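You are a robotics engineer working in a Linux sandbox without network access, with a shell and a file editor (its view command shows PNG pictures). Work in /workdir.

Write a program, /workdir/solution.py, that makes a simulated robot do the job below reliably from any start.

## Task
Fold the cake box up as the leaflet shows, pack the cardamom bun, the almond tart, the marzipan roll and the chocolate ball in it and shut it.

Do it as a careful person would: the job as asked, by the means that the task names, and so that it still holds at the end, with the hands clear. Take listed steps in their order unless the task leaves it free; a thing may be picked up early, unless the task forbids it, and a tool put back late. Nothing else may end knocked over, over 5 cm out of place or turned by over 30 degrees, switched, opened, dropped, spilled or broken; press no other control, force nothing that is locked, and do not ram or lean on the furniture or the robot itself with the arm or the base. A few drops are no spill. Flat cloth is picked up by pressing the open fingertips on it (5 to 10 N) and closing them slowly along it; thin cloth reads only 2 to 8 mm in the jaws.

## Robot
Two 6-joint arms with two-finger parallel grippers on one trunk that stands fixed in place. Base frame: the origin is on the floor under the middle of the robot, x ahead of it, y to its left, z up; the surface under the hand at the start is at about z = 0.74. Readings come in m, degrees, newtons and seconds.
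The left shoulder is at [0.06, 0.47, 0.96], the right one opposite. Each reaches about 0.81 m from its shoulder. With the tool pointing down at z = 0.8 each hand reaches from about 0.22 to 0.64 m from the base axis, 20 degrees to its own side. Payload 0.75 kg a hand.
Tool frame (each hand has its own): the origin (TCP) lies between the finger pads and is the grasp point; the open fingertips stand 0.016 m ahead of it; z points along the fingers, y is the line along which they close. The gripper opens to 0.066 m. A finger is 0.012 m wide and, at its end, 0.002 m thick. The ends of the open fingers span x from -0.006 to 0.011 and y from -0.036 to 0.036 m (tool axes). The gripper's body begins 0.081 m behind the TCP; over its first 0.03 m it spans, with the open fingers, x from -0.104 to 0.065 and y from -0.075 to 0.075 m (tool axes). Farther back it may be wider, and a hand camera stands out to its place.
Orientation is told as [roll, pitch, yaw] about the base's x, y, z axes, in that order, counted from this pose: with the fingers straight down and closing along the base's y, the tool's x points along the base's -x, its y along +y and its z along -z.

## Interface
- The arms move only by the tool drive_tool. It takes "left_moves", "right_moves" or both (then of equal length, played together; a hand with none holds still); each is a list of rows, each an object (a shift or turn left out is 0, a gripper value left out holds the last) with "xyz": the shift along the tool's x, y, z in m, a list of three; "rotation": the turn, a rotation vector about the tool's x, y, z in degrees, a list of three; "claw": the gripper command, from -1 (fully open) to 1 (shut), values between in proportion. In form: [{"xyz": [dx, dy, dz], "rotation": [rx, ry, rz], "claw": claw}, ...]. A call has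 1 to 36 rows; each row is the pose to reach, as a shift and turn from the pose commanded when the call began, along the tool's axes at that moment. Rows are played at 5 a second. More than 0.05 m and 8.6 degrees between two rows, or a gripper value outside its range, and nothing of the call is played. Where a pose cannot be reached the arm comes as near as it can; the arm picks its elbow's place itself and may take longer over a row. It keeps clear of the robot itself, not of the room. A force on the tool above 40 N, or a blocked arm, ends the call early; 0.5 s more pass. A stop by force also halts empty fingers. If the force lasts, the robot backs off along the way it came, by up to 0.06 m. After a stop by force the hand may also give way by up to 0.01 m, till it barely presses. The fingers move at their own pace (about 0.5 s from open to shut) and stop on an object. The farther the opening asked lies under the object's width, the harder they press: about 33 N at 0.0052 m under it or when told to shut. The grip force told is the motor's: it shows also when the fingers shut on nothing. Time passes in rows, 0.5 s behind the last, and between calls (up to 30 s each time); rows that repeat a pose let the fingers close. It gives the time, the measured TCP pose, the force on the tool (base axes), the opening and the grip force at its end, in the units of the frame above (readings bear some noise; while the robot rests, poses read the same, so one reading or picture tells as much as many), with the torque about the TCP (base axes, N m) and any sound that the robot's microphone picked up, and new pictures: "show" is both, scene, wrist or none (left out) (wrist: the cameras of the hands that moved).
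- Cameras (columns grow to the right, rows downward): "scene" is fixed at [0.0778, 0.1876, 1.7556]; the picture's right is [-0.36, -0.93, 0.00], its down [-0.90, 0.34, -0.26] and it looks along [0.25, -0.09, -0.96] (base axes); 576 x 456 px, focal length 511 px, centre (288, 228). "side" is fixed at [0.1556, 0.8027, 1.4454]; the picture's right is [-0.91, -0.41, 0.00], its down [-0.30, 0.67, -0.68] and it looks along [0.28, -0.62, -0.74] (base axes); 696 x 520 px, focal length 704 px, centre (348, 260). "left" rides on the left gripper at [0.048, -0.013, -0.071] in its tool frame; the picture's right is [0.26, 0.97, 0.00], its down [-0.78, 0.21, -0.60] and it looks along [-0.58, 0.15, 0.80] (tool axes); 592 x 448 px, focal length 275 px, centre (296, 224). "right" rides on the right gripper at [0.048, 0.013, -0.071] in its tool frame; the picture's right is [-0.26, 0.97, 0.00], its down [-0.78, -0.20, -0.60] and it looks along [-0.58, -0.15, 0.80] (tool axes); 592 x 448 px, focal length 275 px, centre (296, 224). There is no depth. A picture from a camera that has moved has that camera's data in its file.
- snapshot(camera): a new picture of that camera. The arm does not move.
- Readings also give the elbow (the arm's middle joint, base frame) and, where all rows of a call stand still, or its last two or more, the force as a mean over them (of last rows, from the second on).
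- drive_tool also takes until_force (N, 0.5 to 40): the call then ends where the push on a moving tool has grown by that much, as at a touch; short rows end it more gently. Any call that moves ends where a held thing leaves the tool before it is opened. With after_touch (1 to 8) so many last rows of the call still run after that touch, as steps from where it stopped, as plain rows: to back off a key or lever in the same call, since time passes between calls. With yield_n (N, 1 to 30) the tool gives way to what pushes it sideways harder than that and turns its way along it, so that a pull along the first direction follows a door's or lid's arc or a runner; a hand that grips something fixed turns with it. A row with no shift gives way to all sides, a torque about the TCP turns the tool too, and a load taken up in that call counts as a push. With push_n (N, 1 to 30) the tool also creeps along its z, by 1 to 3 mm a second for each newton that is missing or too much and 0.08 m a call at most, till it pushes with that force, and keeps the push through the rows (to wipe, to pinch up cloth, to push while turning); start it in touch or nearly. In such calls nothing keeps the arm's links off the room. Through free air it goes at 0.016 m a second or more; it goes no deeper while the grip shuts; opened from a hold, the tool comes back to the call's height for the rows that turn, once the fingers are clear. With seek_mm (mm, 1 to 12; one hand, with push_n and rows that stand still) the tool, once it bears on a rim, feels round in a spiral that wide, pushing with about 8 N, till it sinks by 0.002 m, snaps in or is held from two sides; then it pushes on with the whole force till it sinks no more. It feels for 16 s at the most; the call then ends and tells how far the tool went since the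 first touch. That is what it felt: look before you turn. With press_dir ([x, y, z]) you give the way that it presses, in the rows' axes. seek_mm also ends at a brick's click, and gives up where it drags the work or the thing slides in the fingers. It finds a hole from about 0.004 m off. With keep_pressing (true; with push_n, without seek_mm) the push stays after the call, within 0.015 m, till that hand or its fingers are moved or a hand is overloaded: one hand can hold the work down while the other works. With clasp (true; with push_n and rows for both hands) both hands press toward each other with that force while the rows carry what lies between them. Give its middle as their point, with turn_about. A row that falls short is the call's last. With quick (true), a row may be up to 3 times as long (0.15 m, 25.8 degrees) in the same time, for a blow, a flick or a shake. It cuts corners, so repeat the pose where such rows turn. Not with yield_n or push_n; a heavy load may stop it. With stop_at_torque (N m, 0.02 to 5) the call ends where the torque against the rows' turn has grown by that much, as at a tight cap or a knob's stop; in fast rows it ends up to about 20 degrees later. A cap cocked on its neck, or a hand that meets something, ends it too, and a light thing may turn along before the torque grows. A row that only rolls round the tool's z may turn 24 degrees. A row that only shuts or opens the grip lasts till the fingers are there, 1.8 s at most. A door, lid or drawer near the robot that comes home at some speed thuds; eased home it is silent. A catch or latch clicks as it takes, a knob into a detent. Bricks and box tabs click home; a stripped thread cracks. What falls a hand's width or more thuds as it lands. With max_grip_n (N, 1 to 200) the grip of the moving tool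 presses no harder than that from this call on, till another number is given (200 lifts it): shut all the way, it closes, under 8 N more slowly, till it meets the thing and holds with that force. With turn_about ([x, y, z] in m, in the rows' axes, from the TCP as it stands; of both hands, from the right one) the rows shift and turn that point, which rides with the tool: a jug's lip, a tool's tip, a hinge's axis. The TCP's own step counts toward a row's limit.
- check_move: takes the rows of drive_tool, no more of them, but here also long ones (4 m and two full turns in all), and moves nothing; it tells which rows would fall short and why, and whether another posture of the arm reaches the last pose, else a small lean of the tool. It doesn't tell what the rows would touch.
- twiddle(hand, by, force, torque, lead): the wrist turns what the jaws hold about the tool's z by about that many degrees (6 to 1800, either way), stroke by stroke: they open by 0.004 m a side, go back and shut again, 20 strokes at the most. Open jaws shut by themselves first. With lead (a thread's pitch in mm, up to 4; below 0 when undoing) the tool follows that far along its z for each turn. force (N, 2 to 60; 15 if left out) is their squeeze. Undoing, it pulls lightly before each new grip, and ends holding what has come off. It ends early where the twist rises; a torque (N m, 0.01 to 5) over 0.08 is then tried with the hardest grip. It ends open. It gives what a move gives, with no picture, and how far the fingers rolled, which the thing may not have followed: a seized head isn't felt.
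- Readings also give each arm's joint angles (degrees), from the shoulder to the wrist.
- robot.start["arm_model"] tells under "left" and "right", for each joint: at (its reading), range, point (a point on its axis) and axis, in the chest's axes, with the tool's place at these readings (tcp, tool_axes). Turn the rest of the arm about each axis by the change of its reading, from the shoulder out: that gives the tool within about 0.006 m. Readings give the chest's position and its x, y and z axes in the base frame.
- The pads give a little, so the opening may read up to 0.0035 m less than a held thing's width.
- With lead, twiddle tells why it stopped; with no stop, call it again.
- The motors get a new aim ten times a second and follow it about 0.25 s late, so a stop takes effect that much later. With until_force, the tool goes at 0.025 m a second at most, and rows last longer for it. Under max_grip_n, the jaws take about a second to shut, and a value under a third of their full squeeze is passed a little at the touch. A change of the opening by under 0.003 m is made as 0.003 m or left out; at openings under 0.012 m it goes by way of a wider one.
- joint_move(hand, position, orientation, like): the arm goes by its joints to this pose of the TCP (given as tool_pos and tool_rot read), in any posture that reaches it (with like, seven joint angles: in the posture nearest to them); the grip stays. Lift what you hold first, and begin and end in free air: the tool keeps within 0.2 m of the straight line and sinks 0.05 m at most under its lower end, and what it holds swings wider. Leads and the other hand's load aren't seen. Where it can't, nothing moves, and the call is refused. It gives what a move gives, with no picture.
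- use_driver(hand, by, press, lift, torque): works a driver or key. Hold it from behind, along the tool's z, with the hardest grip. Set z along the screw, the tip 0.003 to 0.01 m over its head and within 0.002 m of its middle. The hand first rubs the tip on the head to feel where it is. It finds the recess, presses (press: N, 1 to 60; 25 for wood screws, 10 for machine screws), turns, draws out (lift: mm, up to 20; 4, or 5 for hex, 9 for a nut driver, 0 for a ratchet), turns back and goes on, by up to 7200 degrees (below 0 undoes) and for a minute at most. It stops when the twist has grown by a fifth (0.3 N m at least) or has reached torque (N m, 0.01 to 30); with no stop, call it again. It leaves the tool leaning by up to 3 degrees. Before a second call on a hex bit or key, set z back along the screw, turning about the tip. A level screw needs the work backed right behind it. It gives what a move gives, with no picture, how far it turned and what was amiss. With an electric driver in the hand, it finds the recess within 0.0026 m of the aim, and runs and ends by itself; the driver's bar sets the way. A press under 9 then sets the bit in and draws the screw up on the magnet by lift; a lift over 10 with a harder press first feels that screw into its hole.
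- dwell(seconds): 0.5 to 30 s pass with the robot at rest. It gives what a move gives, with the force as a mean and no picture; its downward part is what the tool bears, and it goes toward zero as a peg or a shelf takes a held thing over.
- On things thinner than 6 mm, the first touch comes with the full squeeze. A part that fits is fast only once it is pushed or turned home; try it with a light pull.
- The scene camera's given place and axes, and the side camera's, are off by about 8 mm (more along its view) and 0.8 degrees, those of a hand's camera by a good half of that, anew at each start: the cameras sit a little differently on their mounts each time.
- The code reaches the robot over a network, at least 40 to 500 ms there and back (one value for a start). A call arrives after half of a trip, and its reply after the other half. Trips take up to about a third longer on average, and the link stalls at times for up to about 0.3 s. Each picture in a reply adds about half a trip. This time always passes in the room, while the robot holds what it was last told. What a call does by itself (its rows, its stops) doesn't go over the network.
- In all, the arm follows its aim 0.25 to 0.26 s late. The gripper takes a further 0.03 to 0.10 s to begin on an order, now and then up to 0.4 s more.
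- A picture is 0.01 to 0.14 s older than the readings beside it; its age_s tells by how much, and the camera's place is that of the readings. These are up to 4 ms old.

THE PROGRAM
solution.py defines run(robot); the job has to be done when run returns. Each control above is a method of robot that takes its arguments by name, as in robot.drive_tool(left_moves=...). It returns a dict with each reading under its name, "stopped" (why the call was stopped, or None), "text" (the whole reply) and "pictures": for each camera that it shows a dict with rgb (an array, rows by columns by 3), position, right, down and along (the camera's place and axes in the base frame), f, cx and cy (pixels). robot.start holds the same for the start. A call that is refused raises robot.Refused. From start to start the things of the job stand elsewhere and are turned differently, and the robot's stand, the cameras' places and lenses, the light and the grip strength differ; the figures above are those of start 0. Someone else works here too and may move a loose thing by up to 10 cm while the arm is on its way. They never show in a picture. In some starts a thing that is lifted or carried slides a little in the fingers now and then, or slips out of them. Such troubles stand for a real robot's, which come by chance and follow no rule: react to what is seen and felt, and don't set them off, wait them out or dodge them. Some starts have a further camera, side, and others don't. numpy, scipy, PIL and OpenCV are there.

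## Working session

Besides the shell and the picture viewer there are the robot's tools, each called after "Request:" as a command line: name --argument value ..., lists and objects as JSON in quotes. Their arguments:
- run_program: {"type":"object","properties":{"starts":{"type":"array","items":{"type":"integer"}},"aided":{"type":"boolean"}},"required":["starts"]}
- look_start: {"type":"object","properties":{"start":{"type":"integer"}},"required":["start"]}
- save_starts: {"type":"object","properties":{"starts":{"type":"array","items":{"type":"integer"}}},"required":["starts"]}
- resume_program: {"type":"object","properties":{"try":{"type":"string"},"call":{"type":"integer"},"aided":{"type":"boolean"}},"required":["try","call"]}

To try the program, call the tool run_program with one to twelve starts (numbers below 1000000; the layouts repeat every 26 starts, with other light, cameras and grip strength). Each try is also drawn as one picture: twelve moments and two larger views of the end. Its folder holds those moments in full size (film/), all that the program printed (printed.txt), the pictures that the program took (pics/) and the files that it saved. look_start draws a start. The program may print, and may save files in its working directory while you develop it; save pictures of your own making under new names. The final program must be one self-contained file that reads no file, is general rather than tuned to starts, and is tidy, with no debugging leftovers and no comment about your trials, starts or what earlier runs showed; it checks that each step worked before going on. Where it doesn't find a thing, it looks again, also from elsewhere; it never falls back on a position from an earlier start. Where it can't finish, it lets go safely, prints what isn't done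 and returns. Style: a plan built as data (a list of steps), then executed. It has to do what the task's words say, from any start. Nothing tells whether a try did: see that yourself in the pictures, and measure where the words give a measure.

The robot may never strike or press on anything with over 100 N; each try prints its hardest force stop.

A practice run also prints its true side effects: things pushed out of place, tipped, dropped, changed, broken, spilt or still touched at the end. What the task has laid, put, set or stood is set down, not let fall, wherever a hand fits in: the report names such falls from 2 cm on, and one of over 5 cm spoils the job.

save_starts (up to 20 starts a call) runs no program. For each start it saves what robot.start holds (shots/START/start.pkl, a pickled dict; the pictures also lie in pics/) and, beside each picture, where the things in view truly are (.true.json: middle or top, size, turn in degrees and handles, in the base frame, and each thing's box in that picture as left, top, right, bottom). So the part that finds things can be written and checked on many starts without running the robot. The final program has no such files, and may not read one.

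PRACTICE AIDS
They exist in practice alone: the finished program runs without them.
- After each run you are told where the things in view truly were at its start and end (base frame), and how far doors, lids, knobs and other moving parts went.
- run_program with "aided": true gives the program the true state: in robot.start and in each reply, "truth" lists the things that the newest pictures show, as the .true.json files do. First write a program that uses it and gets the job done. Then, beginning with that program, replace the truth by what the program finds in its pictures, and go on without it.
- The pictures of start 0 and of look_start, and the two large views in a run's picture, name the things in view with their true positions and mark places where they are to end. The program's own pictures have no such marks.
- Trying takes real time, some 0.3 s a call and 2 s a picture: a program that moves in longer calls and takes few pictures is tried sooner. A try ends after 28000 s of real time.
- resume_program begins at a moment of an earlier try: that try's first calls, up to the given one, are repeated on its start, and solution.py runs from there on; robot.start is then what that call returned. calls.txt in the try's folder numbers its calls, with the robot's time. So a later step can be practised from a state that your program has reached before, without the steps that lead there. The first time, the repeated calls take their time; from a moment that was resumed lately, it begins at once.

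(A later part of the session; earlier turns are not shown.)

```bash
cd /workdir; cat fin/f_fold.py
```

```text
# ------------------------------------------------------------------------------ breaking the creases

def seat(job, hinge, force, setback, lean=0, width=JAWS):
    """Press the left hand's inner fingertip on the card behind a crease. Rows are (lean, width, claw)."""
    def pose(row):
        lean, width, claw = row
        return hinge.aim((-setback, 3 + 2 * sin(lean)), lean, claw, finger=-width / 2)

    job.land('left', lambda: pose((lean, width, width)))
    job.loose = [{hinge.name: (max(-3, job.angle(hinge.name) - 15), min(108, job.angle(hinge.name) + 48))}]
    bearing = Bearing(job.rig, 'left', force, pose)
    bearing.build((lean, width, None))
    return bearing


def unseat(job, hinge, bearing, lean):
    """Open, stand the hand up, lift it and see what angle the crease has kept."""
    widths = ramp(bearing.arm.width, JAWS, max(2, int(lean / 7) + 1))
    bearing.asked *= 0.55
    rows = [(lean, widths[0], widths[0]), *zip(ramp(lean, 0, len(widths)), widths, widths)]
    bearing.go(rows, chunk=30, grip=200)
    job.lift('left')
    job.look(hinge.view, [job.rig.picture('left')])


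def pinch_up(job, hinge, squeeze, top):
    """First lift of a flat panel: one tip on the table behind its edge, one on the card; squeeze and lean."""
    arm, span, lean = job.arms['left'], hinge.length + 4, -1.3
    width = min(JAWS, span + 5)
    bearing = seat(job, hinge, 24, 4, lean, width)
    unloaded = arm.torque @ arm.tips()[1][:, 0]
    for _ in range(12):
        axes = arm.tips()[1]
        drop = -axes[2, 1] * hinge.outer * width
        if drop > 2.9 or drop > 1.9 and abs(arm.torque @ axes[:, 0] - unloaded) > 0.35:
            break
        lean -= np.clip(0.6 * (2.2 - drop), 0.25, 0.7)
        bearing.go([(lean, width, None)], hold=1, gain=0.3)
    bearing.go([(lean, w, span - 10) for w in np.linspace(width, span, 3)], hold=6, grip=squeeze)
    for goal in ramp(lean, top, 6):
        if arm.width < span - 8 or arm.width < span - 6 and arm.squeeze < 2:
            break
        bearing.go([(a, arm.width, None) for a in ramp(lean, goal, 6 if lean < 10 else 3)], chunk=9)
        lean = goal
    unseat(job, hinge, bearing, max(lean, 1))


def lever_up(job, hinge, most=None):
    """Bend a panel that is off the table further: catch its edge on the outer finger and lean, to most at most."""
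    arm, length, rest, top = job.arms['left'], hinge.length, job.angle(hinge.name), 45
    setback = min(22, 61 - length * cos(rest), 0.6 * rest)
    bearing = seat(job, hinge, 20, setback)
    least = 0 if most is None else setback * cos(top) + length * cos(most - top) - 3
    bearing.go([(0, w, least) for w in ramp(JAWS, setback + length * cos(rest), 3)], hold=6, grip=6)
    edge = np.sqrt(length ** 2 - min(length, abs(arm.width - setback + 1)) ** 2)

    def width(lean):
        return setback * cos(lean) + np.sqrt(max(4, length ** 2 - (edge + setback * sin(lean)) ** 2))

    for start, end in zip(np.linspace(0, top, 7), ramp(0, top, 6)):
        excess = arm.width - width(start)
        bearing.go([(lean, max(3, width(lean) + excess), None) for lean in ramp(start, end, 3)])
    bearing.go([(top, arm.width, None)], hold=5)
    unseat(job, hinge, bearing, top)


def fold_over(job, hinge, angle):
    """Fold a standing panel far over toward the inner finger, so that it springs back to upright."""
    setback, top = min(42, 60 - hinge.length * cos(job.angle(hinge.name))), 42
    bearing = seat(job, hinge, 18, setback)
    if 'side' in hinge.name:
        job.loose += [{hinge.name.replace('side', f'{end} ear'): (-45, 10)} for end in ('front', 'back')]
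    width = (setback - 1) * sin(angle) / sin(angle - top)
    bearing.go([(lean, JAWS, None) for lean in ramp(0, top, 10)], chunk=2)
    bearing.go([(top, w, w) for w in ramp(JAWS, width, 12)], hold=3, grip=20)
    job.rig.dwell(6)
    bearing.asked *= 0.8
    bearing.go([(top, w, w) for w in ramp(width, JAWS, 6)], chunk=30, grip=200)
    unseat(job, hinge, bearing, top)


def bend(job, name, goal, spot, most=None):
    """Work a crease until it stays at goal by itself."""
    hinge, folds = Hinge(job, name), 0
    for stroke in range(12):
        if job.angle(name) >= goal or folds == 3:
            return
        place(job, spot)
        if job.angle(name) < 7:
            pinch_up(job, hinge, (9, 8, 11)[stroke % 3], 44 if name == 'inner wall' else 34)
        elif job.angle(name) < 58:
            lever_up(job, hinge, most)
        else:
            fold_over(job, hinge, max(140, goal + 67) + 3 * folds)
            folds += 1


def swing_ear(job, side, end):
    """One fingertip stands on the floor while the other swings an ear far round toward it."""
    sx, sy, name = (1 if side == 'right' else -1), (1 if end == 'back' else -1), f'{side} {end} ear'
    start, bulge = max(0, job.angle(name)), max(0, 50 * cos(job.angle(f'{side} side')))

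    def along(angle):
        return np.array([-sx * sin(angle), sy * cos(angle)])

    pin, angles = 44 * along(160), np.linspace(start, 155, 15)
    reaches = [np.interp(a, (start, 160), (28, 44)) * along(a) + (3 + max(0, bulge * cos(a)) / 2) * along(a - 90) - pin
               for a in angles]
    reaches.insert(0, JAWS * along(start - 80))
    spins = np.unwrap([heading(reach) for reach in reaches], period=360)
    rows = list(zip(spins, np.minimum(np.linalg.norm(reaches, axis=1), JAWS), [start, *angles]))

    def pose(row, flip):
        spin, width, angle = row
        slant, jaws = np.array([sx * np.interp(angle, (35, 90), (-7, 3)), 0]), polar(spin)
        slant += (7 - slant @ jaws) * jaws
        aim = job.aim((*pin + (sx * 91.4, sy * 73.3), 3), heading(slant), np.hypot(*slant), spin + 180 * flip, width)
        return aim._replace(offset=(flip - 0.5) * width)

    def wrist_turn(flip):
        with suppress(Unreachable):
            return np.abs(np.unwrap([job.arms['left'].joints(pose(row, flip))[5] for row in rows])).max()
        return np.inf

    flip = min((0, 1), key=wrist_turn)
    job.land('left', lambda: pose(rows[0], flip), 0.082)
    job.loose = [{f'{side} side': (66, 99), name: (-20, 100)}]
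    bearing = Bearing(job.rig, 'left', 22, lambda row: pose(row, flip))
    bearing.build(rows[0])
    bearing.go(rows[1:], hold=15, speed=25)
    spin, width, _ = rows[1 + np.argmin(np.abs(angles - 83))]
    bearing.asked *= 0.7
    bearing.go(list(zip(ramp(spins[-1], spin, 6), ramp(rows[-1][1], min(JAWS, width + 12), 6), [99] * 6)), 9, speed=20)
    job.lift('left', 0.085)
    job.look(Hinge(job, f'{side} side', (0, sy * 73.3 + 30)).view, [job.rig.picture('left')])


def turn_in_ear(job, side, end, goal, spot):
    for _ in range(3):
        if job.angle(f'{side} {end} ear') < goal:
            place(job, spot)
            swing_ear(job, side, end)


# ------------------------------------------------------------------------------- the front wall

SIDES = ('left', 'right')
ROLL = {'front wall': (30, 100), 'inner wall': (12, 186)}


def hold_floor(job):
    job.hold_down('left', (-5, 45, 3), -90, 27, 90, 20)


def wedge_front(job, spot):
    """The right hand gets under the raised inner wall and lifts the front wall, while the left holds the floor."""
    place(job, spot)
    hold_floor(job)
    job.rig.clicks = 0
    job.loose = [{'front wall': (-2, 70), 'inner wall': (0, 60)}, *({f'{side} side': (60, 99)} for side in SIDES)]
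    hinge, edge = Hinge(job, 'front wall', slant=True), 60 + 54 * cos(job.angle('inner wall'))

    def tip(place, force=(0, 0)):
        return hinge.aim(place, -42, JAWS, force, JAWS / 2)

    def behind(angle, push=1):
        return tip(48 * polar(angle) + 2 * polar(angle - 90) + (0, 1.5), push * min(4, angle / 10) * polar(angle + 90))

    job.travel('right', tip((edge + 8, 70)))
    job.move('right', [tip((edge + 8, 14))], speed=20, hold=1, free=True)
    for aims in ([tip((edge + 6, 4)), tip((edge - 12, 4))], [tip((88, 22), (-1, 2))], [tip((66, 4), (-2, 0))],
                 [tip((57, 8), (-2, 2)), tip((49, 18), (-2, 3)), behind(30)], [behind(45), behind(60)],
                 [behind(72), behind(81)]):
        job.move('right', aims, speed=10, hold=2)
    job.rig.dwell(1.5)
    job.move('right', [behind(66, 0), behind(48, 0), tip((50, 34)), tip((95, 85))], speed=20, hold=1)
    job.lift('left', 0.09)
    job.survey()


def straddle(job, place, lean, width, force=(0, 0), claw=None):
    """The right hand astride the front wall, with its inner fingertip at a place."""
    near = job.local(np.r_[0.3, job.at(0, -70, 0)[1:]])[0]
    hinge = Hinge(job, 'front wall', (np.clip(near, -55, 0), 0), 270, slant=True)
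    return hinge.aim(place, -lean, width if claw is None else claw, force, -width / 2)


def clinch(job):
    """Squeeze the doubled wall and slide the fingers down it, which drags its tabs into their slots."""
    arm = job.arms['right']
    job.move('right', [straddle(job, (-8, 12), 0, 9, claw=0)], speed=8, hold=4, grip=200)
    if arm.width < 20:
        job.expect({'front wall': 90, 'inner wall': 180, 'left front ear': 90, 'right front ear': 90})
        job.move('right', [arm.aim], hold=4, grip=12)
        with suppress(Unreachable):
            bearing = Bearing(job.rig, 'right', 23, lambda _: straddle(job, (-8, 8), 0, 9, claw=0))
            bearing.build(None, lambda: locked(job))
        job.loose = [] if locked(job) else job.loose
    aim = raised(arm.aim, 0)
    job.ease('right', [aim, aim], hold=1)
    job.ease('right', [aim._replace(claw=w) for w in (14, 22, 22, 22, 40)] + [raised(aim, 0.1)], hold=1, grip=200)


def roll_front(job, spot):
    """Push the front wall upright and the inner wall over it and down."""
    if job.angle('left side') < 86:
        place(job, Spot((360, 180, 0), (345, 90, -10), (400, 245, 10)))
        carry(job, job.box[:3].copy(), 'left')
    carry(job, clear_pose(job, spot))
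    place(job, spot)
    hold_floor(job)
    tip, job.loose = partial(straddle, job), [ROLL]

    def pushing(wall, bend, lean, width=None, force=4, gap=0):
        """The inner fingertip is on the inner wall; with no width given, the outer one is behind the front wall."""
        reach, slope = np.interp(bend, (90, 120, 155), (28, 36, 46)), wall + bend
        top = 53.2 * polar(wall)
        spot = top + 6.7 * polar(wall + min(90, 0.65 * (bend - 20))) + reach * polar(slope)
        gap += 3.5 + (52 - reach) * np.tan(np.radians(np.clip(113 - lean - slope, 0, 40)))
        spot += gap * polar(slope - 90)
        if width is None:
            jaws, out = polar(-lean), polar(wall - 90)
            width = max((top + 2 * out - spot) @ jaws, (2 - spot @ out) / (jaws @ out))
        return tip(spot + (0, 1.5), lean, width, force * polar(min(slope + 90, wall + 185)))

    wall, bend = job.angle('front wall'), job.angle('inner wall')
    start = pushing(wall, bend, 30, 0, 0, 20)
    job.travel('right', raised(start, 0.06))
    job.move('right', [start], speed=20, hold=1, free=True)
    stages = [([pushing(wall + 5, bend + 3, 30, 0, 1), pushing(max(70, wall), bend + 12, 30, 0, 3),
                pushing(85, max(55, bend + 20), 30, 0)], None),
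              ([pushing(87, max(70, bend + 22), 27, 30), pushing(88, 90, 22)], None),
              ([pushing(89, 105, 17), pushing(89, 120, 12)], 14),
              ([pushing(89, 135, 7, force=6), pushing(89, 150, 3, force=8)], None),
              ([tip((-27, 10), 0, 31, (0, -3))], None), ([tip((-22, 10), 0, 24, (0, -1), 0)], 15),
              ([tip((-16, 10), 0, 18, claw=0)], 22)]
    job.expect({'front wall': 55, 'inner wall': 85})
    for aims, grip in stages:
        job.move('right', aims, speed=8, hold=4, grip=grip)
    clinch(job)
    job.lift('left', 0.09)
    job.survey()


def rolled(job):
    return job.angle('front wall') > 80 and job.angle('inner wall') > 155


def locked(job):
    return rolled(job) and job.rig.clicks >= 2


def press_ridge(job):
    """Press on the inner edge of the rolled wall's top, to push tabs that are in their slots home."""
    arm = job.arms['right']
    lean = next((lean for lean in (3, 6, 9) if arm.reaches(job.aim((-15, -66, 110), 90, lean, 180))), 12)

    def pose(_=None):
        return job.aim((-15, -69.5, 58), 90, lean, 180, 0)
    job.land('right', pose, 0.05)
    Bearing(job.rig, 'right', 26, pose).build(None, lambda: locked(job))
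    job.lift('right', 0.05)


def lock_front(job, spot):
    if not rolled(job):
        roll_front(job, spot)
    else:
        place(job, spot)
        job.park('left')
        job.loose = [ROLL]
        job.land('right', lambda: straddle(job, (-20, 13), 0, 34), 0.07)
        clinch(job)
    if rolled(job) and not locked(job):
        job.park('left')
        job.loose = [ROLL]
        press_ridge(job)
    if job.loose:
        job.survey()
```

```bash
cd /workdir; cat fin/g_pack.py
```

```text
# ------------------------------------------------------------------------------------- the lid

def on_lid(wall, lid, along, inside=0):
    """The place on the lid so far along it and off its inner face, as seen from the back wall's hinge."""
    return 53.4 * polar(wall) + along * polar(wall + lid) + inside * polar(wall + lid + 90) + (0, 1.5)


def lid_angles(job):
    return [job.angle(name) for name in ('back wall', 'lid', 'flap')]


def loosen_lid(job, wall, lid):
    job.loose = [{'back wall': wall, 'lid': lid}, {'flap': (30, 96)}]


def look_at_lid(job):
    job.look(lambda: job.aim((-40, 150, 230), 0, 0, 90, JAWS))


def back_ears(job):
    return min(job.angle(f'{side} back ear') for side in SIDES)


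def flatten_ears(job, spot):
    """Fold the back ears flat to the sides once more: the rising back wall jams under an ear that sticks out."""
    place(job, spot)
    job.park('left')
    job.hold_down('right', (0, -70, 58), 90, 35, 180, 12, JAWS)
    for name, sx in (('left back ear', -1), ('right back ear', 1)):
        if job.angle(name) < 85:
            way = [job.aim((sx * (91.4 - 40 * sin(angle)), 73.3 + 40 * cos(angle), 36), -90, 15, 90, 0)
                   for angle in np.linspace(job.angle(name) - 32, 153, 9)]
            job.travel('left', raised(way[0], 0.04))
            job.loose.append({name: (60, 108)})
            job.move('left', way[:1], hold=1, free=True)
            job.move('left', way, speed=12, hold=10)
            job.move('left', [way[-3], way[-5], raised(way[-5], 0.045)], speed=15)
    job.lift('right')
    job.look(lambda: job.aim((0, 120, 130), 0, 0, 0, JAWS))


def hoist_lid(job):
    """Pull the lid up by its flap, taut, so that the back wall's crease gives and the lid's stays straight."""
    hinge, (wall, lid, flap) = Hinge(job, 'back wall'), lid_angles(job)

    def holding(wall, lid, flap, claw=0, pull=0, above=0):
        place = on_lid(wall, lid, 143) + (20 + above) * polar(wall + lid + flap)
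        return hinge.aim(place, wall + lid + flap - 90, claw, pull * polar(wall + lid + 15))

    loosen_lid(job, (0, 40), (-3, 24))
    job.travel('left', holding(wall, lid, flap, 34, above=70))
    job.move('left', [holding(wall, lid, flap, 34)], speed=15, hold=1, free=True)
    job.move('left', [holding(wall, lid, flap)], hold=5)
    if job.arms['left'].width < 0.6:
        raise Moved('the fingers missed the flap')
    job.move('left', [holding(max(a, wall), 8, np.interp(a, (0, 50), (flap, 45)), pull=min(5, a / 3))
                      for a in (6, 12, 20, 30)], speed=15, hold=2)
    job.move('left', [holding(a, 8, f, pull=5) for a, f in ((42, 45), (52, 43), (62, 40))], speed=15, hold=5)
    job.move('left', [holding(45, 7, 45, pull=2), holding(24, 3, flap), holding(24, 3, flap, 36),
                      holding(24, 3, flap, 36), holding(24, 3, flap, 36, above=50)], speed=15, hold=1)
    job.expect({'back wall': 22})
    look_at_lid(job)


def push_lid_up(job):
    """Push the back wall upright from behind the lid's far end, and let it spring back."""
    hinge, (wall, lid, _) = Hinge(job, 'back wall'), lid_angles(job)
    edge = on_lid(wall, lid, 143)

    def behind(wall, lid, force=0):
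        return hinge.aim(on_lid(wall, lid, 127, -4), -50, 0, force * polar(wall + lid + 70))

    loosen_lid(job, (9, 60), (-3, 24))
    job.travel('left', hinge.aim(edge + (45, 30), -50, 0))
    job.move('left', [hinge.aim(edge + (16, -26), -50)], hold=1, free=True)
    job.move('left', [behind(a, lid + 4, 1.5) for a in np.linspace(wall - 3, 65, 5)], speed=20, hold=1)
    job.move('left', [behind(a, 12, 2) for a in (75, 85, 94)], speed=15, hold=15)
    job.move('left', [behind(a, 6) for a in (80, 65, 50, 38)] + [hinge.aim(on_lid(38, 6, 127, -4) + (40, 0), -50)],
             hold=1)
    job.expect({'back wall': 42})
    look_at_lid(job)


def raise_lid(job, spot):
    """Break the back wall's crease while the box is empty and the right hand can hold its floor."""
    place(job, spot)
    job.park('left')
    job.hold_down('right', (-35, 20, 3), 90, 22, 90, 18)
    if job.angle('back wall') < 14:
        hoist_lid(job)
    if job.angle('back wall') >= 14 and job.arms['right'].aim.force.any():
        push_lid_up(job)
    job.lift('right', 0.1)


def on_wall(job, lean, push, down=2):
    """The open left hand astride the lid's hinge: one finger behind the back wall, the other over the lid."""
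    return Hinge(job, 'back wall').aim((2.2, 45.5), -lean, JAWS, (-push, -down), JAWS / 2)


def tip_lid_over(job):
    """The left hand stands the back wall up and tips the lid forward, while the right keeps the box in place."""
    hinge, (wall, lid, _) = Hinge(job, 'back wall'), lid_angles(job)

    def stop(y=-82, z=40, push=0):
        return job.aim((0, y, z), 90, 45, 180, JAWS)._replace(force=job.vector(0, push))

    def under_lid(wall, bend, along, force=0, gap=0):
        bend = min(lid, 12) + bend
        push = force * polar(wall + bend + 90) + (0, -1.5 * (force > 1))
        return hinge.aim(on_lid(wall, bend, along, -3.5 - gap), -68, JAWS, push, -JAWS / 2)

    job.travel('right', stop(-112, 90))
    job.glance('right')
    job.move('right', [stop(-92)], hold=1, free=True)
    job.move('right', [stop()], speed=5, hold=1)
    loosen_lid(job, (30, 96), (-3, 96))
    start = under_lid(wall, 0, 75, gap=10)
    job.travel('left', start._replace(place=start.place + job.vector(0, 0.085, 0.01)))
    job.move('left', [start], speed=20, hold=1, free=True)
    job.move('left', [under_lid(wall + 3, 0, 75, 1), under_lid(68, 4, 70, 1.5)], speed=10, hold=2)
    job.rig.move({'left': [under_lid(80, 7, 64, 2), under_lid(90, 10, 58, 2.5)], 'right': [stop(push=1)]}, 10, hold=2)
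    job.rig.move({'left': [on_wall(job, 64, 4.5, 1.5)], 'right': [stop(push=3.5)]}, 6, hold=2)
    for lean in (46, 30):
        job.move('left', [on_wall(job, lean, 4.5)], swing=2.5, hold=2)
    job.rig.move({'left': [on_wall(job, 30, 0.5)], 'right': [stop()]}, hold=2)
    job.move('right', [stop(-115, 45), stop(-150, 110)], speed=15)


def lid_rise(job):
    """The lid's slope, as the left hand astride its hinge feels it."""
    inner, outer = (job.local(job.arms['left'].finger(sign)) for sign in (-1, 1))
    return heading((outer[1] - inner[1] - 2.5, inner[2] - 54))


def tucked(job):
    return job.angle('lid') > 72 and job.angle('flap') > 80


def shut(job):
    wall, lid, _ = lid_angles(job)
    return wall > 83 and wall + lid > 176.5


def tuck_flap(job):
    """The right hand's upper finger folds the flap in until its lower one meets the front wall. The left
    hand bears against that and lowers the lid. True if the flap has gone in."""
    hinge, lean = Hinge(job, 'back wall'), 30

    def fingers(place, push=0, above=42, ahead=17.5):
        """The upper fingertip is at a place, so far above and ahead of the lower one."""
        width = np.hypot(ahead, above)
        return hinge.aim(place, heading((ahead, above)), width, (push, 0), width / 2)

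    def lower(rise, push, aim):
        nonlocal lean
        for _ in range(4):
            lean = np.clip(lean + 0.9 * (rise - lid_rise(job)), rise - 8, 36)
            hold = on_wall(job, lean, max(0.5, push - 0.7))
            hold = hold._replace(place=hold.place - shift)
            job.rig.move({'left': [hold], 'right': [aim]}, speed=5, swing=2.5, hold=1)
            if lid_rise(job) < rise + 2:
                return
        raise Failed('the lid does not go down')

    shift, flap = np.zeros(3), job.angle('flap')
    lower(25, 0, fingers((-205, 150)))
    shift = job.vector(0, job.local(job.arms['left'].finger(1))[1] - 78.8) / 1000
    job.box[:2] += 1000 * shift[:2]
    lid = 90 - lid_rise(job)
    hanging = 90 + lid + flap
    touch = on_lid(90, lid, 143) + 27 * polar(hanging) + 2 * polar(hanging - 90)
    job.move('right', [fingers(touch + 16 * polar(hanging - 90))], speed=15, hold=1, free=True)
    job.move('right', [fingers(touch)], speed=8)
    lower(24, 2, fingers((-145, 92), 2))
    for rise, height, ahead in ((24, 90, 17.5), (19, 78, 15.5), (13, 65, 12.5)):
        lower(rise, 4.5, fingers((ahead - 155.5, height), 4.5, min(42, height - 42), ahead))
    lower(12, 0, fingers((-148, 67), 0, 23, 12.5))
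    job.move('right', [fingers((-185, 85), 0, 40), fingers((-205, 130))], speed=15, hold=1)
    job.expect({'back wall': 89, 'lid': 91 - lid_rise(job), 'flap': 100})
    pictures = [job.rig.picture('right'), job.rig.picture('scene')]
    job.box = fit_box(pictures, job.box, [{'lid': (69, 90), 'flap': (30, 111)}]).state
    return tucked(job)


def press_lid(job):
    """Press the lid's front edge home, take the left hand away and let the creases settle."""
    def over(z, down=0):
        return job.aim((0, -52, z), 90, 45, 90, 0)._replace(force=-down * UP)

    job.travel('right', over(115))
    job.move('right', [over(85), over(55, 8)], speed=6, hold=5)
    away = raised(job.arms['left'].aim, 0)
    if away.place[2] < TABLE + 0.1:
        job.ease('left', [away._replace(place=away.place + job.vector(0, y, z))
                          for y, z in ((0.015, 0.004), (0.08, 0.12))], speed=20, hold=1)
    job.rig.dwell(15)
    job.ease('right', [over(58), over(100), job.aim((0, -120, 170), 90, 45, 90)], speed=8, hold=1)
    job.rig.dwell(5)


def shut_lid(job, spot):
    if tucked(job):
        job.park('left')
    else:
        place(job, spot)
        tip_lid_over(job)
        if not any(tuck_flap(job) for _ in range(3)):
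            raise Failed('the flap does not go in')
    press_lid(job)
    job.expect({'back wall': 88, 'lid': 92, 'flap': 88})
    job.loose = [{'back wall': (30, 96), 'lid': (30, 99)}, {'flap': (30, 96)}]
    look_at_lid(job)


# ------------------------------------------------------------------------------------ the cakes

FOOT = TABLE + 0.004


def overlook(job, place, height):
    """A picture from the right hand's camera, held straight over a place."""
    for lean, spin in product((20, 28, 36), (150, 180, 120)):
        axes = leaning(spin - 90, lean, spin + 180)
        aim = Aim(place + height * UP + axes @ (TIP - mount('right', np.zeros(6))[0]), axes, JAWS)
        if job.arms['right'].reaches(aim):
            job.travel('right', aim)
            return job.rig.picture('right')
    raise Unreachable('the right hand cannot look there')


def locate_cake(job, cake):
    """Look for a cake over the tray, then wherever the scene camera suggests, then all round."""
    if job.tray is None:
        job.park('right')
        scene = job.rig.picture('scene')
        seen = [find_cake(scene, each, np.array([0.42, -0.22, FOOT]), 220) for each in CAKES.values()]
        job.tray = np.median([sighting.place for sighting in seen], 0)
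    places = [job.tray, job.at(0, -110, 4), job.at(0, -20, 4), job.tray + [0.09, 0, 0], job.tray - [0.09, 0, 0],
              job.tray - [0, 0.12, 0]]
    for place in places:
        with suppress(Unreachable):
            seen = find_cake(overlook(job, place, 0.27), cake, place, 170)
            if seen.match > 0.38:
                return seen
    raise Failed('it is nowhere to be seen')


def in_box(job, place):
    x, y, _ = job.local(place)
    return abs(x) < 78 and abs(y) < 60


def grasp(cake, foot, lean, spin):
    """The Aim at which the pads lie on both sides of a cake's widest part."""
    ahead = (cake.girth - 8) * np.tan(np.radians(lean))
    return Aim(foot + np.r_[ahead * polar(spin - 90), 8] / 1000, leaning(spin - 90, lean, spin))


def pack(job, name, spot):
    """Take a cake gently from the tray and set it down in its slot."""
    cake, arm = CAKES[name], job.arms['right']
    place(job, spot)
    job.park('left')
    seen = locate_cake(job, cake)
    if in_box(job, seen.place):
        job.packed[name] = seen.place
        return

    def put(lean):
        return grasp(cake, job.at(*cake.slot[:2], 3.5), lean, cake.slot[2] + job.box[2])

    lean = next((lean for lean in range(20, 36, 3) if arm.reaches(put(lean), raised(put(lean), 0.075))), 36)
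    length, width = 2 * half_sizes(cake)
    goal, gape = arm.joints(put(lean)), max(40, width + 10)
    spins = seen.yaw + np.array([90, 270]) if length > width else np.arange(0, 360, 15)
    spins = [spin for spin in spins if arm.reaches(grasp(cake, seen.place, lean, spin))]
    if not spins:
        raise Failed('it lies out of reach')
    spin = min(spins, key=lambda s: np.abs(arm.joints(grasp(cake, seen.place, lean, s), goal) - goal)[3:].sum())
    take = grasp(cake, seen.place, lean, spin)._replace(claw=gape)
    job.travel('right', raised(take, 0.045))
    close_up = find_cake(job.rig.picture('right'), cake, seen.place, 24)
    along, aside, _ = (close_up.place - seen.place) @ take.axes
    if close_up.match < 0.3 or abs(aside) > 0.006 or abs(along) > 0.012:
        raise Failed('it has been moved')
    take = take._replace(place=take.place + 0.5 * aside * take.axes[:, 1], claw=None)
    job.move('right', [raised(take, 0.022)], speed=12, hold=1, free=True)
    job.move('right', [take], speed=7, hold=1, free=True)
    job.move('right', [take._replace(claw=0)], hold=9, grip=3)

    def holds():
        return 0.6 * width < arm.width < width + 4 and arm.squeeze > 0.8

    def set_down(aim):
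        job.move('right', [raised(aim, 0.015)], speed=12, hold=1, free=True)
        job.move('right', [aim], speed=5, hold=1)
        job.move('right', [aim._replace(claw=gape)], hold=3)
        back = aim._replace(place=aim.place - 0.02 * aim.axes[:, 2])
        job.move('right', [back, raised(back, 0.085)], speed=15, hold=1, grip=200)

    try:
        if not holds():
            raise Failed('the fingers did not get it')
        job.move('right', [raised(take, 0.07)], speed=15)
        job.move('right', job.rig.arc('right', arm.aim, raised(put(lean), 0.073)), speed=22, hold=1, free=True)
        if not holds():
            raise Failed('it slipped from the fingers')
        job.glance('right')
    except Failed:
        if holds():
            job.move('right', job.rig.arc('right', arm.aim, raised(take, arm.aim.place[2] - take.place[2])), speed=22)
            set_down(take)
        raise
    set_down(put(lean))
    seen = find_cake(job.rig.picture('right'), cake, job.at(*cake.slot[:2], 3), 45)
    if seen.match > 0.25 and in_box(job, seen.place):
        job.packed[name] = seen.place


# ------------------------------------------------------------------------------------- the plan

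SIDE_RIGHT = Spot((370, 180, 2), (285, 140, -12), (390, 240, 16), [(150, 0)])
LID_EDGES = Spot((360, 150, 7), (305, 125, 2), (385, 210, 20))
SIDE_LEFT = Spot((418, 210, 0), (402, 186, -10), (440, 250, 5))
EARS_LEFT = Spot((390, 220, 0), (362, 181, -7), (420, 250, 7))
EARS_RIGHT = Spot((360, 220, 0), (311, 181, -7), (385, 245, 7), [(155, -60), (155, 60)])
WEDGING = Spot((360, 215, 0), (335, 121, -7), (385, 237, 7), [(0, -200)])
PACKING = Spot((335, 110, -5), (311, 91, -10), (354, 128, 0))

# act(job, *details) is tried until done(job) holds. If it never does, the job goes on only if enough(job) holds.
Step = namedtuple('Step', 'what act details done enough tries', defaults=(None, 4))


def stays(name, least):
    return lambda job: job.angle(name) >= least


def crease(name, goal, least, spot, most=None):
    return Step(f'fold the {name} up', bend, (name, goal, spot, most), stays(name, goal), stays(name, least), 3)


def ear(side, end, goal, spot):
    name = f'{side} {end} ear'
    return Step(f'turn the {name} in', turn_in_ear, (side, end, goal, spot), stays(name, goal), stays(name, 55), 2)


def packing(name):
    return Step(f'pack the {name}', pack, (name, PACKING), lambda job: name in job.packed, tries=7)


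PLAN = [
    Step('find the blank', calibrate, (), lambda job: job.room is not None),
    crease('right side', 58, 50, SIDE_RIGHT),
    crease('right wing', 82, 74, LID_EDGES),
    crease('flap', 42, 30, LID_EDGES, most=98),
    crease('left side', 58, 50, SIDE_LEFT),
    crease('left wing', 82, 74, SIDE_LEFT),
    crease('inner wall', 7, 6, SIDE_LEFT),
    crease('left side', 86, 78, EARS_LEFT),
    ear('left', 'back', 66, EARS_LEFT),
    ear('left', 'front', 76, EARS_LEFT),
    crease('right side', 86, 78, EARS_RIGHT),
    ear('right', 'back', 66, EARS_RIGHT),
    ear('right', 'front', 76, EARS_RIGHT),
    Step('lift the front wall', wedge_front, (WEDGING,), stays('front wall', 25)),
    Step('roll the inner wall over and click it home', lock_front, (PACKING,), locked, rolled, 5),
    Step('set the back ears square', flatten_ears, (PACKING,), lambda job: back_ears(job) >= 83,
         lambda job: back_ears(job) >= 70, 2),
    Step('raise the back wall and lid', raise_lid, (PACKING,), stays('back wall', 33), stays('back wall', 20)),
    *map(packing, CAKES),
    Step('shut the lid', shut_lid, (PACKING,), shut)]


def carry_out(job, step):
    """Try a step until it is done; tells why it isn't, or None."""
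    trouble = 'it did not stay'
    for _ in range(step.tries):
        if step.done(job):
            return None
        try:
            step.act(job, *step.details)
        except Failed as failure:
            trouble = str(failure)
            job.let_go()
            with suppress(Failed):
                job.survey()
    return None if step.done(job) or step.enough and step.enough(job) else trouble


def run(robot):
    job = Job(robot)
    for i, step in enumerate(PLAN):
        trouble = carry_out(job, step)
        if trouble:
            print(f'Could not {step.what}: {trouble}.')
            print('Not done:', '; '.join(left.what for left in PLAN[i:]))
            break
    else:
        print('The box is folded, packed and shut.')
    with suppress(Failed):
        job.park('left', 'right')
```

```bash
cd /workdir; cat fin/d_find.py; cat dev/x4.py; cat lgs.sh; ls runs | tail -20
```

```text
# ---------------------------------------------------------------------------------- calibration

# A calibration is the hand camera's shift and turn on its mount, the joints' offsets and their sag.
CALIBRATION_SPREAD = np.r_[[0.0005] * 3, [0.003] * 3, 0.02, 0.02, 0.02, 0.03, 0.04, 0.06,
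                           1e-6, 0.001, 0.001, 0.006, 0.006, 1e-6]


def mount(hand, calibration):
    """The hand camera's place and axes in the tool's frame."""
    s = 1 if hand == 'left' else -1
    axes = unit([[0.256 * s, 0.9667, 0], [-0.7755, 0.2054 * s, -0.597], [-0.5771, 0.1528 * s, 0.8023]]).T
    return [0.04815, -0.01266 * s, -0.07075] + calibration[:3], turn(np.degrees(calibration[3:6])) @ axes


def camera_pose(hand, calibration, q):
    place, axes = forward(hand, q + joint_errors(calibration, q))
    offset, view = mount(hand, calibration)
    return place + axes @ offset, axes @ view


def fit_mount(hand, pictures):
    """How the hand camera sits on its mount, from the outline of the open fingers in its pictures."""
    edges = (((8.14, 35.12, 16), (7.35, 14.7, -35), np.linspace(0.12, 1, 14)),
             ((8.14, 33, 16), (-9.8, 0, 0), np.linspace(0.2, 0.8, 5)),
             ((-1.66, 33, 16), (-12.25, 3.5, -35), np.linspace(0.12, 1, 14)))
    points, tangents, insides = np.array([
        np.multiply([start + np.multiply(along, share), along, (2, 36, 2)], [1, side, 1]) / 1000
        for side in (1, -1) for start, along, shares in edges for share in shares]).transpose(1, 0, 2)
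    greys = [cv2.GaussianBlur(picture.rgb.astype('f4').mean(2), (0, 0), 0.6) for picture in pictures]
    x, spread, camera = np.zeros(6), np.array([0.004, 0.003, 0.006, 0.007, 0.007, 0.007]), pictures[0]
    for reach in (24, 10, 4, 2):
        pixels, normals = edge_pixels(camera, points, tangents, *mount(hand, x))
        normals *= np.sign(((pixels - camera.project(insides, *mount(hand, x))) * normals).sum(1))[:, None]
        steps = np.arange(-reach - 1, reach + 1.01, 0.5)
        tones = np.nan_to_num(np.concatenate([across(grey, pixels, normals, steps) for grey in greys]))
        slope = tones[:, 2:] - tones[:, :-2]
        best = (slope * (tones[:, :-2] < 130)).argmax(1)
        offsets = peak_middles(slope, best, steps[1:-1]).reshape(len(greys), -1)
        found = (slope[np.arange(len(slope)), best] > 15).reshape(len(greys), -1)

        def misfit(y):
            moved = ((camera.project(points, *mount(hand, y)) - pixels) * normals).sum(1)
            return np.r_[0.5 * y / spread, (moved - offsets)[found]]
        x = least_squares(misfit, x, loss='soft_l1', f_scale=0.5, x_scale=spread).x
    return x


def fit_arms(pictures, state):
    """Calibrations of both arms and the flat blank's state from hand pictures of it; also how many fit."""
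    parts = {'left': slice(0, 18), 'right': slice(18, 36)}
    prior = np.r_[np.zeros(36), state[:3]]
    for hand, part in parts.items():
        prior[part][:6] = fit_mount(hand, [picture for picture in pictures if picture.camera == hand])
    x, spread = prior.copy(), np.r_[CALIBRATION_SPREAD, CALIBRATION_SPREAD, 12, 12, 1.5]

    def misfit(y):
        back = turn([0, 0, state[2] - y[38]])
        rows = [(y - prior) / spread]
        for picture, pivot, (place, axes, weights) in sights:
            eye, view = camera_pose(picture.camera, y[parts[picture.camera]], picture.q)
            eye, off = [*state[:2] / 1000, 0] + back @ (eye - [*y[36:38] / 1000, 0]), back @ view @ axes.T
            rows.append(weights @ np.r_[eye - pivot - off @ (place - pivot), np.radians(turn_of(off))])
        return np.concatenate(rows)

    for doubt in ((0.012, 0.045), (0.005, 0.02), (0.002, 0.008)):
        state, sights = np.r_[x[36:], state[3:]], []
        for picture in pictures:
            picture.place, picture.axes = camera_pose(picture.camera, x[parts[picture.camera]], picture.q)
            pivot = picture.place + 0.1 * picture.axes[:, 2]
            *sight, match = locate_camera(picture, state, pivot, doubt)
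            sights += [(picture, pivot, sight)] * int(match > 0.6)
        x = least_squares(misfit, x, loss='cauchy', f_scale=2, x_scale=spread, max_nfev=15).x
    for picture in pictures:
        picture.place, picture.axes = camera_pose(picture.camera, x[parts[picture.camera]], picture.q)
    errors = np.abs(misfit(x)[len(x):]).reshape(-1, 6).max(1, initial=0)
    good = [picture.camera for (picture, _, _), error in zip(sights, errors) if error < 4]
    return {hand: x[part] for hand, part in parts.items()}, np.r_[x[36:], state[3:]], min(map(good.count, parts))


# ------------------------------------------------------------------------ finding things on the table

CELL = 0.004
GRID = np.stack(np.meshgrid(np.arange(0.0, 0.8, CELL), np.arange(-0.52, 0.8, CELL), indexing='ij'), -1)


def cells(points):
    """Columns and rows of world points in GRID."""
    return (points[..., 1::-1] - GRID[0, 0, ::-1]) / CELL


def silhouette(state, eye):
    """The cells of the table that the box hides from an eye."""
    mask = np.zeros(GRID.shape[:2], 'u1')
    for corners in panel_corners(state):
        corners = eye + (corners - eye) * (eye[2] - TABLE) / (eye[2] - corners[:, 2:])
        cv2.fillPoly(mask, [np.round(cells(corners) * 16).astype('i4')], 1, shift=4)
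    return mask


def find_box(picture, state):
    """Look for the box, folded as in state, all over the table in a picture from above; None if it isn't there."""
    bright = picture.rgb.max(2) > 0.5 * np.percentile(picture.rgb.max(2), 97)
    card = np.pad(np.nan_to_num(picture.top_view(np.where(picture.wood, -1, bright & ~picture.robot), GRID)), 50)
    square, trials = np.ones((11, 11), 'u1'), []
    for yaw in np.arange(-60, 61, 2):
        trial = np.r_[380, 140, yaw, state[3:]]
        mask = silhouette(trial, picture.place)
        rims = 2.0 * mask - cv2.dilate(mask, square) - cv2.erode(mask, square)
        scores = cv2.matchTemplate(card, np.float32(rims + 0.1 * mask)[10:-10, 70:-50], cv2.TM_CCORR)[:105]
        trial[:2] += 1000 * CELL * (np.array(np.unravel_index(scores.argmax(), scores.shape)) - [60, 120])
        trials.append((scores.max(), trial))
    peaks = [trial for i, trial in enumerate(trials) if trial[0] >= max(t[0] for t in trials[max(i - 3, 0):i + 4])]
    found = [(locate_camera(picture, trial, np.r_[trial[:2] / 1000, TABLE], (0.006, 0.01))[-1], trial)
             for _, trial in sorted(peaks, key=lambda peak: -peak[0])[:4]]
    match, trial = max(found, key=lambda pair: pair[0])
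    return trial if match > 0.35 else None


def free_room(pictures, state):
    """For each cell of the table, how far (mm) it is from things other than the box; below 0 inside them."""
    wood, seen = np.zeros(GRID.shape[:2]), np.zeros(GRID.shape[:2])
    for picture in pictures:
        view = picture.top_view(np.where(picture.robot, np.nan, picture.wood), GRID)
        near = np.linalg.norm(GRID - picture.place[:2], axis=2) < 3 * (picture.place[2] - TABLE)
        wood, seen = wood + near * (view > 0.5), seen + near * np.isfinite(view)
    blank = cv2.dilate(silhouette(state, np.array([0.4, 0.2, 9])), np.ones((5, 5), 'u1'))
    taken = np.uint8((wood < 0.3 * seen) & (blank == 0) & (GRID[..., 0] > 0.24))
    taken = cv2.morphologyEx(taken, cv2.MORPH_OPEN, np.ones((4, 4), 'u1'))
    taken = cv2.morphologyEx(taken, cv2.MORPH_CLOSE, np.ones((13, 13), 'u1'))
    outside, inside = (cv2.distanceTransform(mask, cv2.DIST_L2, 5) for mask in (1 - taken, taken))
    return 1000 * CELL * np.minimum(outside - inside, 100)


# Colours as green over red and blue over red, with how far each may stray.
TINTS = {'orange': ((0.655, 0.43), (0.07, 0.16)), 'cocoa': ((0.775, 0.635), (0.04, 0.04)),
         'green': ((1.25, 0.67), (0.13, 0.12)), 'chocolate': ((0.85, 0.77), (0.06, 0.08)),
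         'golden': ((0.80, 0.54), (0.11, 0.2)), 'white': ((1.0, 0.97), (0.09, 0.15))}

# A cake is drawn in layers, each a colour and level rings (half length, half width, height) round
# which it is stretched. girth is the height of its widest part; slot is its place in the box with
# the heading along which the jaws close there.
Cake = namedtuple('Cake', 'layers corners girth slot')
CAKES = {
    'cardamom bun': Cake([('orange', [(24, 24, 1), (27, 27, 7), (27, 27, 12), (24, 24, 19), (15, 15, 25)])],
                         1, 11, (22, 32, 151)),
    'almond tart': Cake([('golden', [(24, 16, 0), (31.5, 22.5, 21)]), ('white', [(27.5, 18.5, 23)])],
                        1, 16, (-22, -15, 174)),
    'marzipan roll': Cake([('chocolate', [(34, 6, 1), (34, 13, 11), (34, 7, 22)]),
                           ('green', [(18, 6, 1), (18, 13, 11), (18, 7, 22)])], 0.2, 11, (50, -14, 155)),
    'chocolate ball': Cake([('cocoa', [(10, 10, 2), (16, 16, 8), (17.5, 17.5, 14), (15, 15, 22), (8, 8, 28)])],
                           1, 14, (-46, 38, 205))}
Sighting = namedtuple('Sighting', 'match place yaw')


def half_sizes(cake):
    return np.max(cake.layers[0][1], 0)[:2]


def draw_cake(cake, yaw, eye, cell, size):
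    """A top view of a cake's layers (1, 2) and of a band round them (-1), from an eye so many mm from its foot."""
    circle = polar(np.arange(0, 360, 15)).T
    circle, labels = np.sign(circle) * np.abs(circle) ** cake.corners, np.zeros((size, size), 'u1')
    for i, (_, rings) in enumerate(cake.layers, 1):
        points = np.vstack([np.c_[circle * ring[:2], np.full(len(circle), ring[2])] for ring in rings])
        points = points @ turn([0, 0, yaw]).T
        points = eye + (points - eye) * (eye[2] - cake.girth) / (eye[2] - points[:, 2:])
        corners = np.round((points[:, 1::-1] / cell + size // 2) * 16).astype('i4')
        cv2.fillConvexPoly(labels, cv2.convexHull(corners), i, shift=4)
    wider = cv2.dilate(labels, cv2.getStructuringElement(cv2.MORPH_ELLIPSE, (2 * round(6 / cell) + 1,) * 2))
    return np.where(labels > 0, labels, -1 * (wider > 0))


def likeness(view, colour):
    tint, leeway = TINTS[colour]
    off = np.linalg.norm(((view[..., 1:] + 2) / (view[..., :1] + 2) - tint) / leeway, axis=2)
    return np.nan_to_num(np.clip(2 - off, 0, 1)).astype('f4')


def find_cake(picture, cake, near, reach):
    """The best sighting of a cake whose foot is within reach (mm) of near."""
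    def share(image, mask):
        return np.maximum(cv2.matchTemplate(image, np.float32(mask / max(mask.sum(), 1)), cv2.TM_CCORR), 0)

    for cell, reach in ((2.0, reach), (1.0, 6)):
        margin, count = round(60 / cell), round(reach / cell)
        steps = np.arange(-margin - count, margin + count + 1) * cell / 1000
        grid = near[:2] + np.stack(np.meshgrid(steps, steps, indexing='ij'), -1)
        view = picture.top_view(picture.image, grid, near[2] + cake.girth / 1000)
        layers = [likeness(view, colour) for colour, _ in cake.layers]
        ground = np.maximum(layers[0], 0.5 * likeness(view, 'golden'))
        offsets, sightings = np.moveaxis(np.indices((2 * margin + 1,) * 2) - margin, 0, -1), []
        for yaw in np.arange(0, 180, 5 * cell) if np.ptp(half_sizes(cake)) else [0]:
            labels = draw_cake(cake, yaw, 1000 * (picture.place - near), cell, 2 * margin + 1)
            quarter = 2 * (offsets @ polar(yaw) > 0) + (offsets @ polar(yaw + 90) > 0)
            scores = np.prod([share(layers[0], (labels == 1) & (quarter == i)) for i in range(4)], 0) ** 0.25
            scores *= 1 - 0.7 * share(ground, labels < 0)
            if len(layers) > 1:
                scores *= share(layers[1], labels == 2) ** 0.7
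            shift = (np.array(np.unravel_index(scores.argmax(), scores.shape)) - count) * cell / 1000
            sightings.append(Sighting(float(scores.max()), near + [*shift, 0], yaw))
        best = max(sightings, key=lambda sighting: sighting.match)
        near = best.place
    return best
COUNT=[0]
def pinch_up(job, hinge, squeeze, top):
    COUNT[0]+=1; v=(int(abs(P.start['left_tool_pos'][0])*1e4)+COUNT[0])%4; high,fast=v&1,v>>1
    arm, span, lean = job.arms['left'], hinge.length + 4, -1.6; before=P.state()[SLOT[hinge.name]]
    width = min(JAWS, span + 5)
    bearing = seat(job, hinge, 24, 4, lean, width)
    unloaded = arm.torque @ arm.tips()[1][:, 0]; o=[]
    drop=lambda: -arm.tips()[1][2, 1] * hinge.outer * width
    last=-9
    for _ in range(12):
        d=drop(); tq=(arm.torque @ arm.tips()[1][:, 0] - unloaded)*hinge.outer; o+=[f'{d:.1f}:{tq:.1f}']
        if d > 3.3 or lean<-5.5 or d > 2.2 and abs(tq) > 0.55: break
        lean -= np.clip(0.6 * (2.6 - d), 0.4, 0.8)
        bearing.go([(lean, width, None)], hold=1, gain=0.3)
    bearing.go([(lean, w, span - 10) for w in np.linspace(width, span, 3)], hold=6, grip=9)
    o=o[-3:]+[f'a{lean:.1f} | {arm.width-span:.1f}/{arm.squeeze:.0f} d{drop():.1f} z{job.local(arm.finger(hinge.outer))[2]:.1f} |']
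    bearing.go([(a, arm.width, None) for a in ramp(lean, 2, 4)], chunk=9); lean=2
    if high: bearing.go([(lean, arm.width, span-10)], hold=4, grip=16); o+=[f'({arm.width-span:.1f}/{arm.squeeze:.0f})']
    for goal in ramp(lean, top, 2 if fast else 6):
        if arm.width < span - 8 or arm.width < span - 6 and arm.squeeze < 2: break
        bearing.go([(a, arm.width, None) for a in ramp(lean, goal, 6 if lean < 10 and not fast else 3)], chunk=9)
        lean = goal; o+=[f'{arm.width-span:.1f}/{arm.squeeze:.0f}']
    unseat(job, hinge, bearing, max(lean, 1))
    log('PIN', short(hinge.name), 'H' if high else '-', 'F' if fast else '-', f'{before:.1f}=>{P.state()[SLOT[hinge.name]]:.1f}', *o)
_lr=lid_rise
def lid_rise(job):
    r=_lr(job); log('  RISE %.1f'%r); return r
UNTIL=3000
# ./lgs.sh nruns width [pattern]: the '---' lines of the last nruns runs
for d in $(ls -d /workdir/runs/* | tail -$1); do echo "## $(basename $d)"; grep -E -- "${3:-^---|^STOP|^CAL}" $d/log.txt | sed -E "s/ +/ /g; s/'//g; s/\[ /[/g; s/\. / /g; s/\.\]/]/g; s/STOP stopped in row/STOP/" | cut -c1-$2; done
074_start48
075_start48
076_start48
077_start48
078_start48
079_start48
080_start48
081_start48
082_start130
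082_start133
082_start136
082_start138
082_start139
082_start142
082_start143
082_start144
082_start148
082_start150
082_start151
082_start154
```

```bash
cd /workdir; for d in runs/082_*; do echo "## $(basename $d)"; awk '/^--- /{pose=$5" "$6" "$7} /^=== end/{pose=$6" "$7" "$8} /^PIN rs/{print pose, $0}' $d/log.txt | sed 's/PIN rs//' | awk '{print}' | cut -c1-150 | (head -3; echo ...; tail -1); done
```

```text
## 082_start130
353 184 -1  - F 0.0=>0.1 2.2:-0.7 2.6:-0.5 2.6:-0.8 a-3.6 | 0.2/8 d2.3 z0.7 | -11.4/0
351 184 -2  H F 0.1=>0.1 1.6:0.0 2.1:-0.7 2.4:-0.7 a-2.6 | 1.9/10 d2.0 z1.0 | (1.5/16) -10.7/0
347 181 -0  - - 0.1=>2.4 2.1:-0.9 2.1:-0.7 2.4:-0.9 a-3.6 | -0.7/6 d2.2 z0.7 | -1.5/8 -2.5/9 -10.8/0
...
## 082_start133
366 178 1  - F 0.0=>0.1 1.9:-0.5 2.1:-0.6 2.6:-0.6 a-3.7 | -0.3/9 d2.5 z0.3 | -10.6/0
364 178 1  H F 0.1=>0.0 1.5:0.0 2.1:-1.2 2.4:-1.1 a-2.7 | 1.3/9 d2.2 z0.6 | (0.9/16) -10.7/0
363 179 0  - - 0.0=>0.1 1.7:-0.8 2.0:-0.7 2.2:-0.6 a-3.3 | 0.9/8 d2.0 z0.5 | 0.5/7 -9.4/0
...
## 082_start136
366 178 2  H - 0.0=>0.1 1.6:-0.8 1.9:-0.8 2.6:-0.8 a-3.4 | -0.5/9 d2.0 z1.1 | (-0.9/15) -1.2/15 -10.9/0
365 178 2  - F 0.1=>0.0 1.1:0.0 2.2:-1.0 a-2.4 | 0.3/6 d1.8 z1.3 | -10.8/0
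362 177 1  H F 0.0=>0.1 1.3:0.0 2.1:-0.9 2.5:-0.8 a-2.8 | 1.5/8 d1.7 z1.4 | (1.1/15) -10.5/0
...
## 082_start138
338 161 11  H F 0.0=>0.1 1.3:0.0 1.7:-0.8 2.6:-0.9 a-2.9 | 3.3/7 d2.2 z0.9 | (3.0/14) -10.7/0
335 160 12  - - 0.1=>1.1 1.6:-1.0 2.0:-0.9 2.2:-0.8 a-3.4 | 0.2/7 d2.1 z1.1 | -0.1/8 -0.7/7 -9.1/0
322 159 12  H - 1.1=>1.1 1.7:-1.1 2.0:-0.9 2.2:-0.8 a-3.4 | -0.1/7 d2.1 z1.1 | (-0.7/15) -0.9/14 -11.3/0
...
## 082_start139
327 179 3  H F 0.0=>0.1 2.0:0.0 2.2:-1.1 2.4:-1.2 a-2.4 | 2.5/8 d1.9 z1.2 | (2.2/14) -10.6/0
323 177 5  - - 0.1=>8.0 1.9:-1.1 2.0:-0.7 2.4:-0.8 a-3.1 | 1.2/6 d2.3 z0.9 | 0.6/8 0.3/7 -0.3/9 -0.7/8 -9.4/0
...
## 082_start142
355 180 4  H F 0.0=>2.3 2.6:-0.2 2.8:-0.3 3.0:-1.7 a-3.6 | -3.6/8 d2.6 z0.5 | (-3.9/16) -7.5/12 -11.7/0
354 176 7  - - 2.3=>15.0 1.7:0.0 2.5:-0.4 2.8:-1.3 a-2.5 | 0.9/7 d2.4 z0.6 | 0.6/6 -0.1/9 -0.5/7 -1.2/9 -1.5/8 -2.2/6
...
## 082_start143
351 177 12  - - 0.0=>12.1 2.4:-0.5 2.4:-0.5 2.8:-0.9 a-4.4 | -0.1/7 d2.8 z0.3 | -0.7/7 -1.2/8 -1.8/8 -2.9/7 -3.2/8 -8.5/0
...
## 082_start144
319 190 0  - - 0.0=>0.3 2.0:-0.7 2.3:-0.5 2.6:-0.6 a-3.7 | -1.8/6 d2.7 z0.5 | -2.5/9 -3.6/10 -10.9/0
309 191 1  H - 0.3=>0.0 2.6:-0.2 2.8:-0.5 3.1:-1.9 a-4.0 | -1.4/9 d2.9 z0.3 | (-1.8/16) -6.9/9 -10.4/0
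304 189 2  - F 0.0=>0.2 2.4:-0.5 2.9:-0.5 3.0:-1.8 a-4.0 | -1.0/8 d2.7 z0.7 | -9.8/0
...
## 082_start148
323 189 4  - - 0.0=>2.6 2.2:-0.2 2.6:-0.4 2.7:-1.6 a-4.5 | -1.7/5 d2.5 z0.8 | -2.2/8 -2.4/7 -9.6/0
312 185 6  H - 2.6=>2.4 2.1:-0.6 2.3:-0.5 2.6:-0.7 a-3.8 | -0.4/9 d2.4 z0.7 | (-0.9/16) -7.5/10 -8.9/5
305 183 8  - F 2.4=>4.0 2.5:0.0 2.5:-0.0 2.7:-1.1 a-4.4 | -1.4/10 d2.3 z0.8 | -5.1/8 -11.9/0
...
## 082_start150
388 171 -0  - F 0.0=>0.0 2.1:-0.6 2.3:-0.3 2.8:-0.6 a-4.5 | -0.2/8 d2.3 z-1.1 | -9.2/0
379 174 0  H F 0.0=>0.0 2.8:0.0 2.9:-0.3 3.4:-1.1 a-5.8 | -3.5/8 d2.7 z-1.3 | (-5.0/14) -11.5/0
373 178 1  - - 0.0=>0.2 2.4:-0.5 2.7:-0.5 2.9:-1.3 a-5.2 | -0.8/8 d2.6 z-1.2 | -2.1/8 -10.5/0
...
## 082_start151
346 182 9  - - 0.0=>0.1 1.4:-1.0 2.0:-0.8 2.3:-0.7 a-3.5 | 1.2/8 d1.9 z1.3 | 0.8/7 -8.9/0
341 182 9  H - 0.1=>0.1 2.1:-0.4 2.4:-0.5 2.8:-0.7 a-4.1 | -0.1/7 d2.3 z1.3 | (-0.5/15) -0.7/14 -11.1/0
337 183 10  - F 0.1=>0.1 2.6:-0.3 2.6:-0.0 2.9:-1.4 a-4.5 | 0.6/8 d2.4 z1.0 | -9.1/0
...
## 082_start154
369 183 3  - F 0.0=>4.4 2.4:0.3 2.7:-0.5 3.0:-1.5 a-4.1 | -1.4/9 d2.5 z0.4 | -2.9/8 -12.2/0
362 179 6  H F 4.4=>12.5 2.2:-0.9 2.2:-0.8 2.5:-0.9 a-2.8 | 1.4/8 d2.3 z0.2 | (1.1/16) -7.6/6 -8.5/3
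...
```

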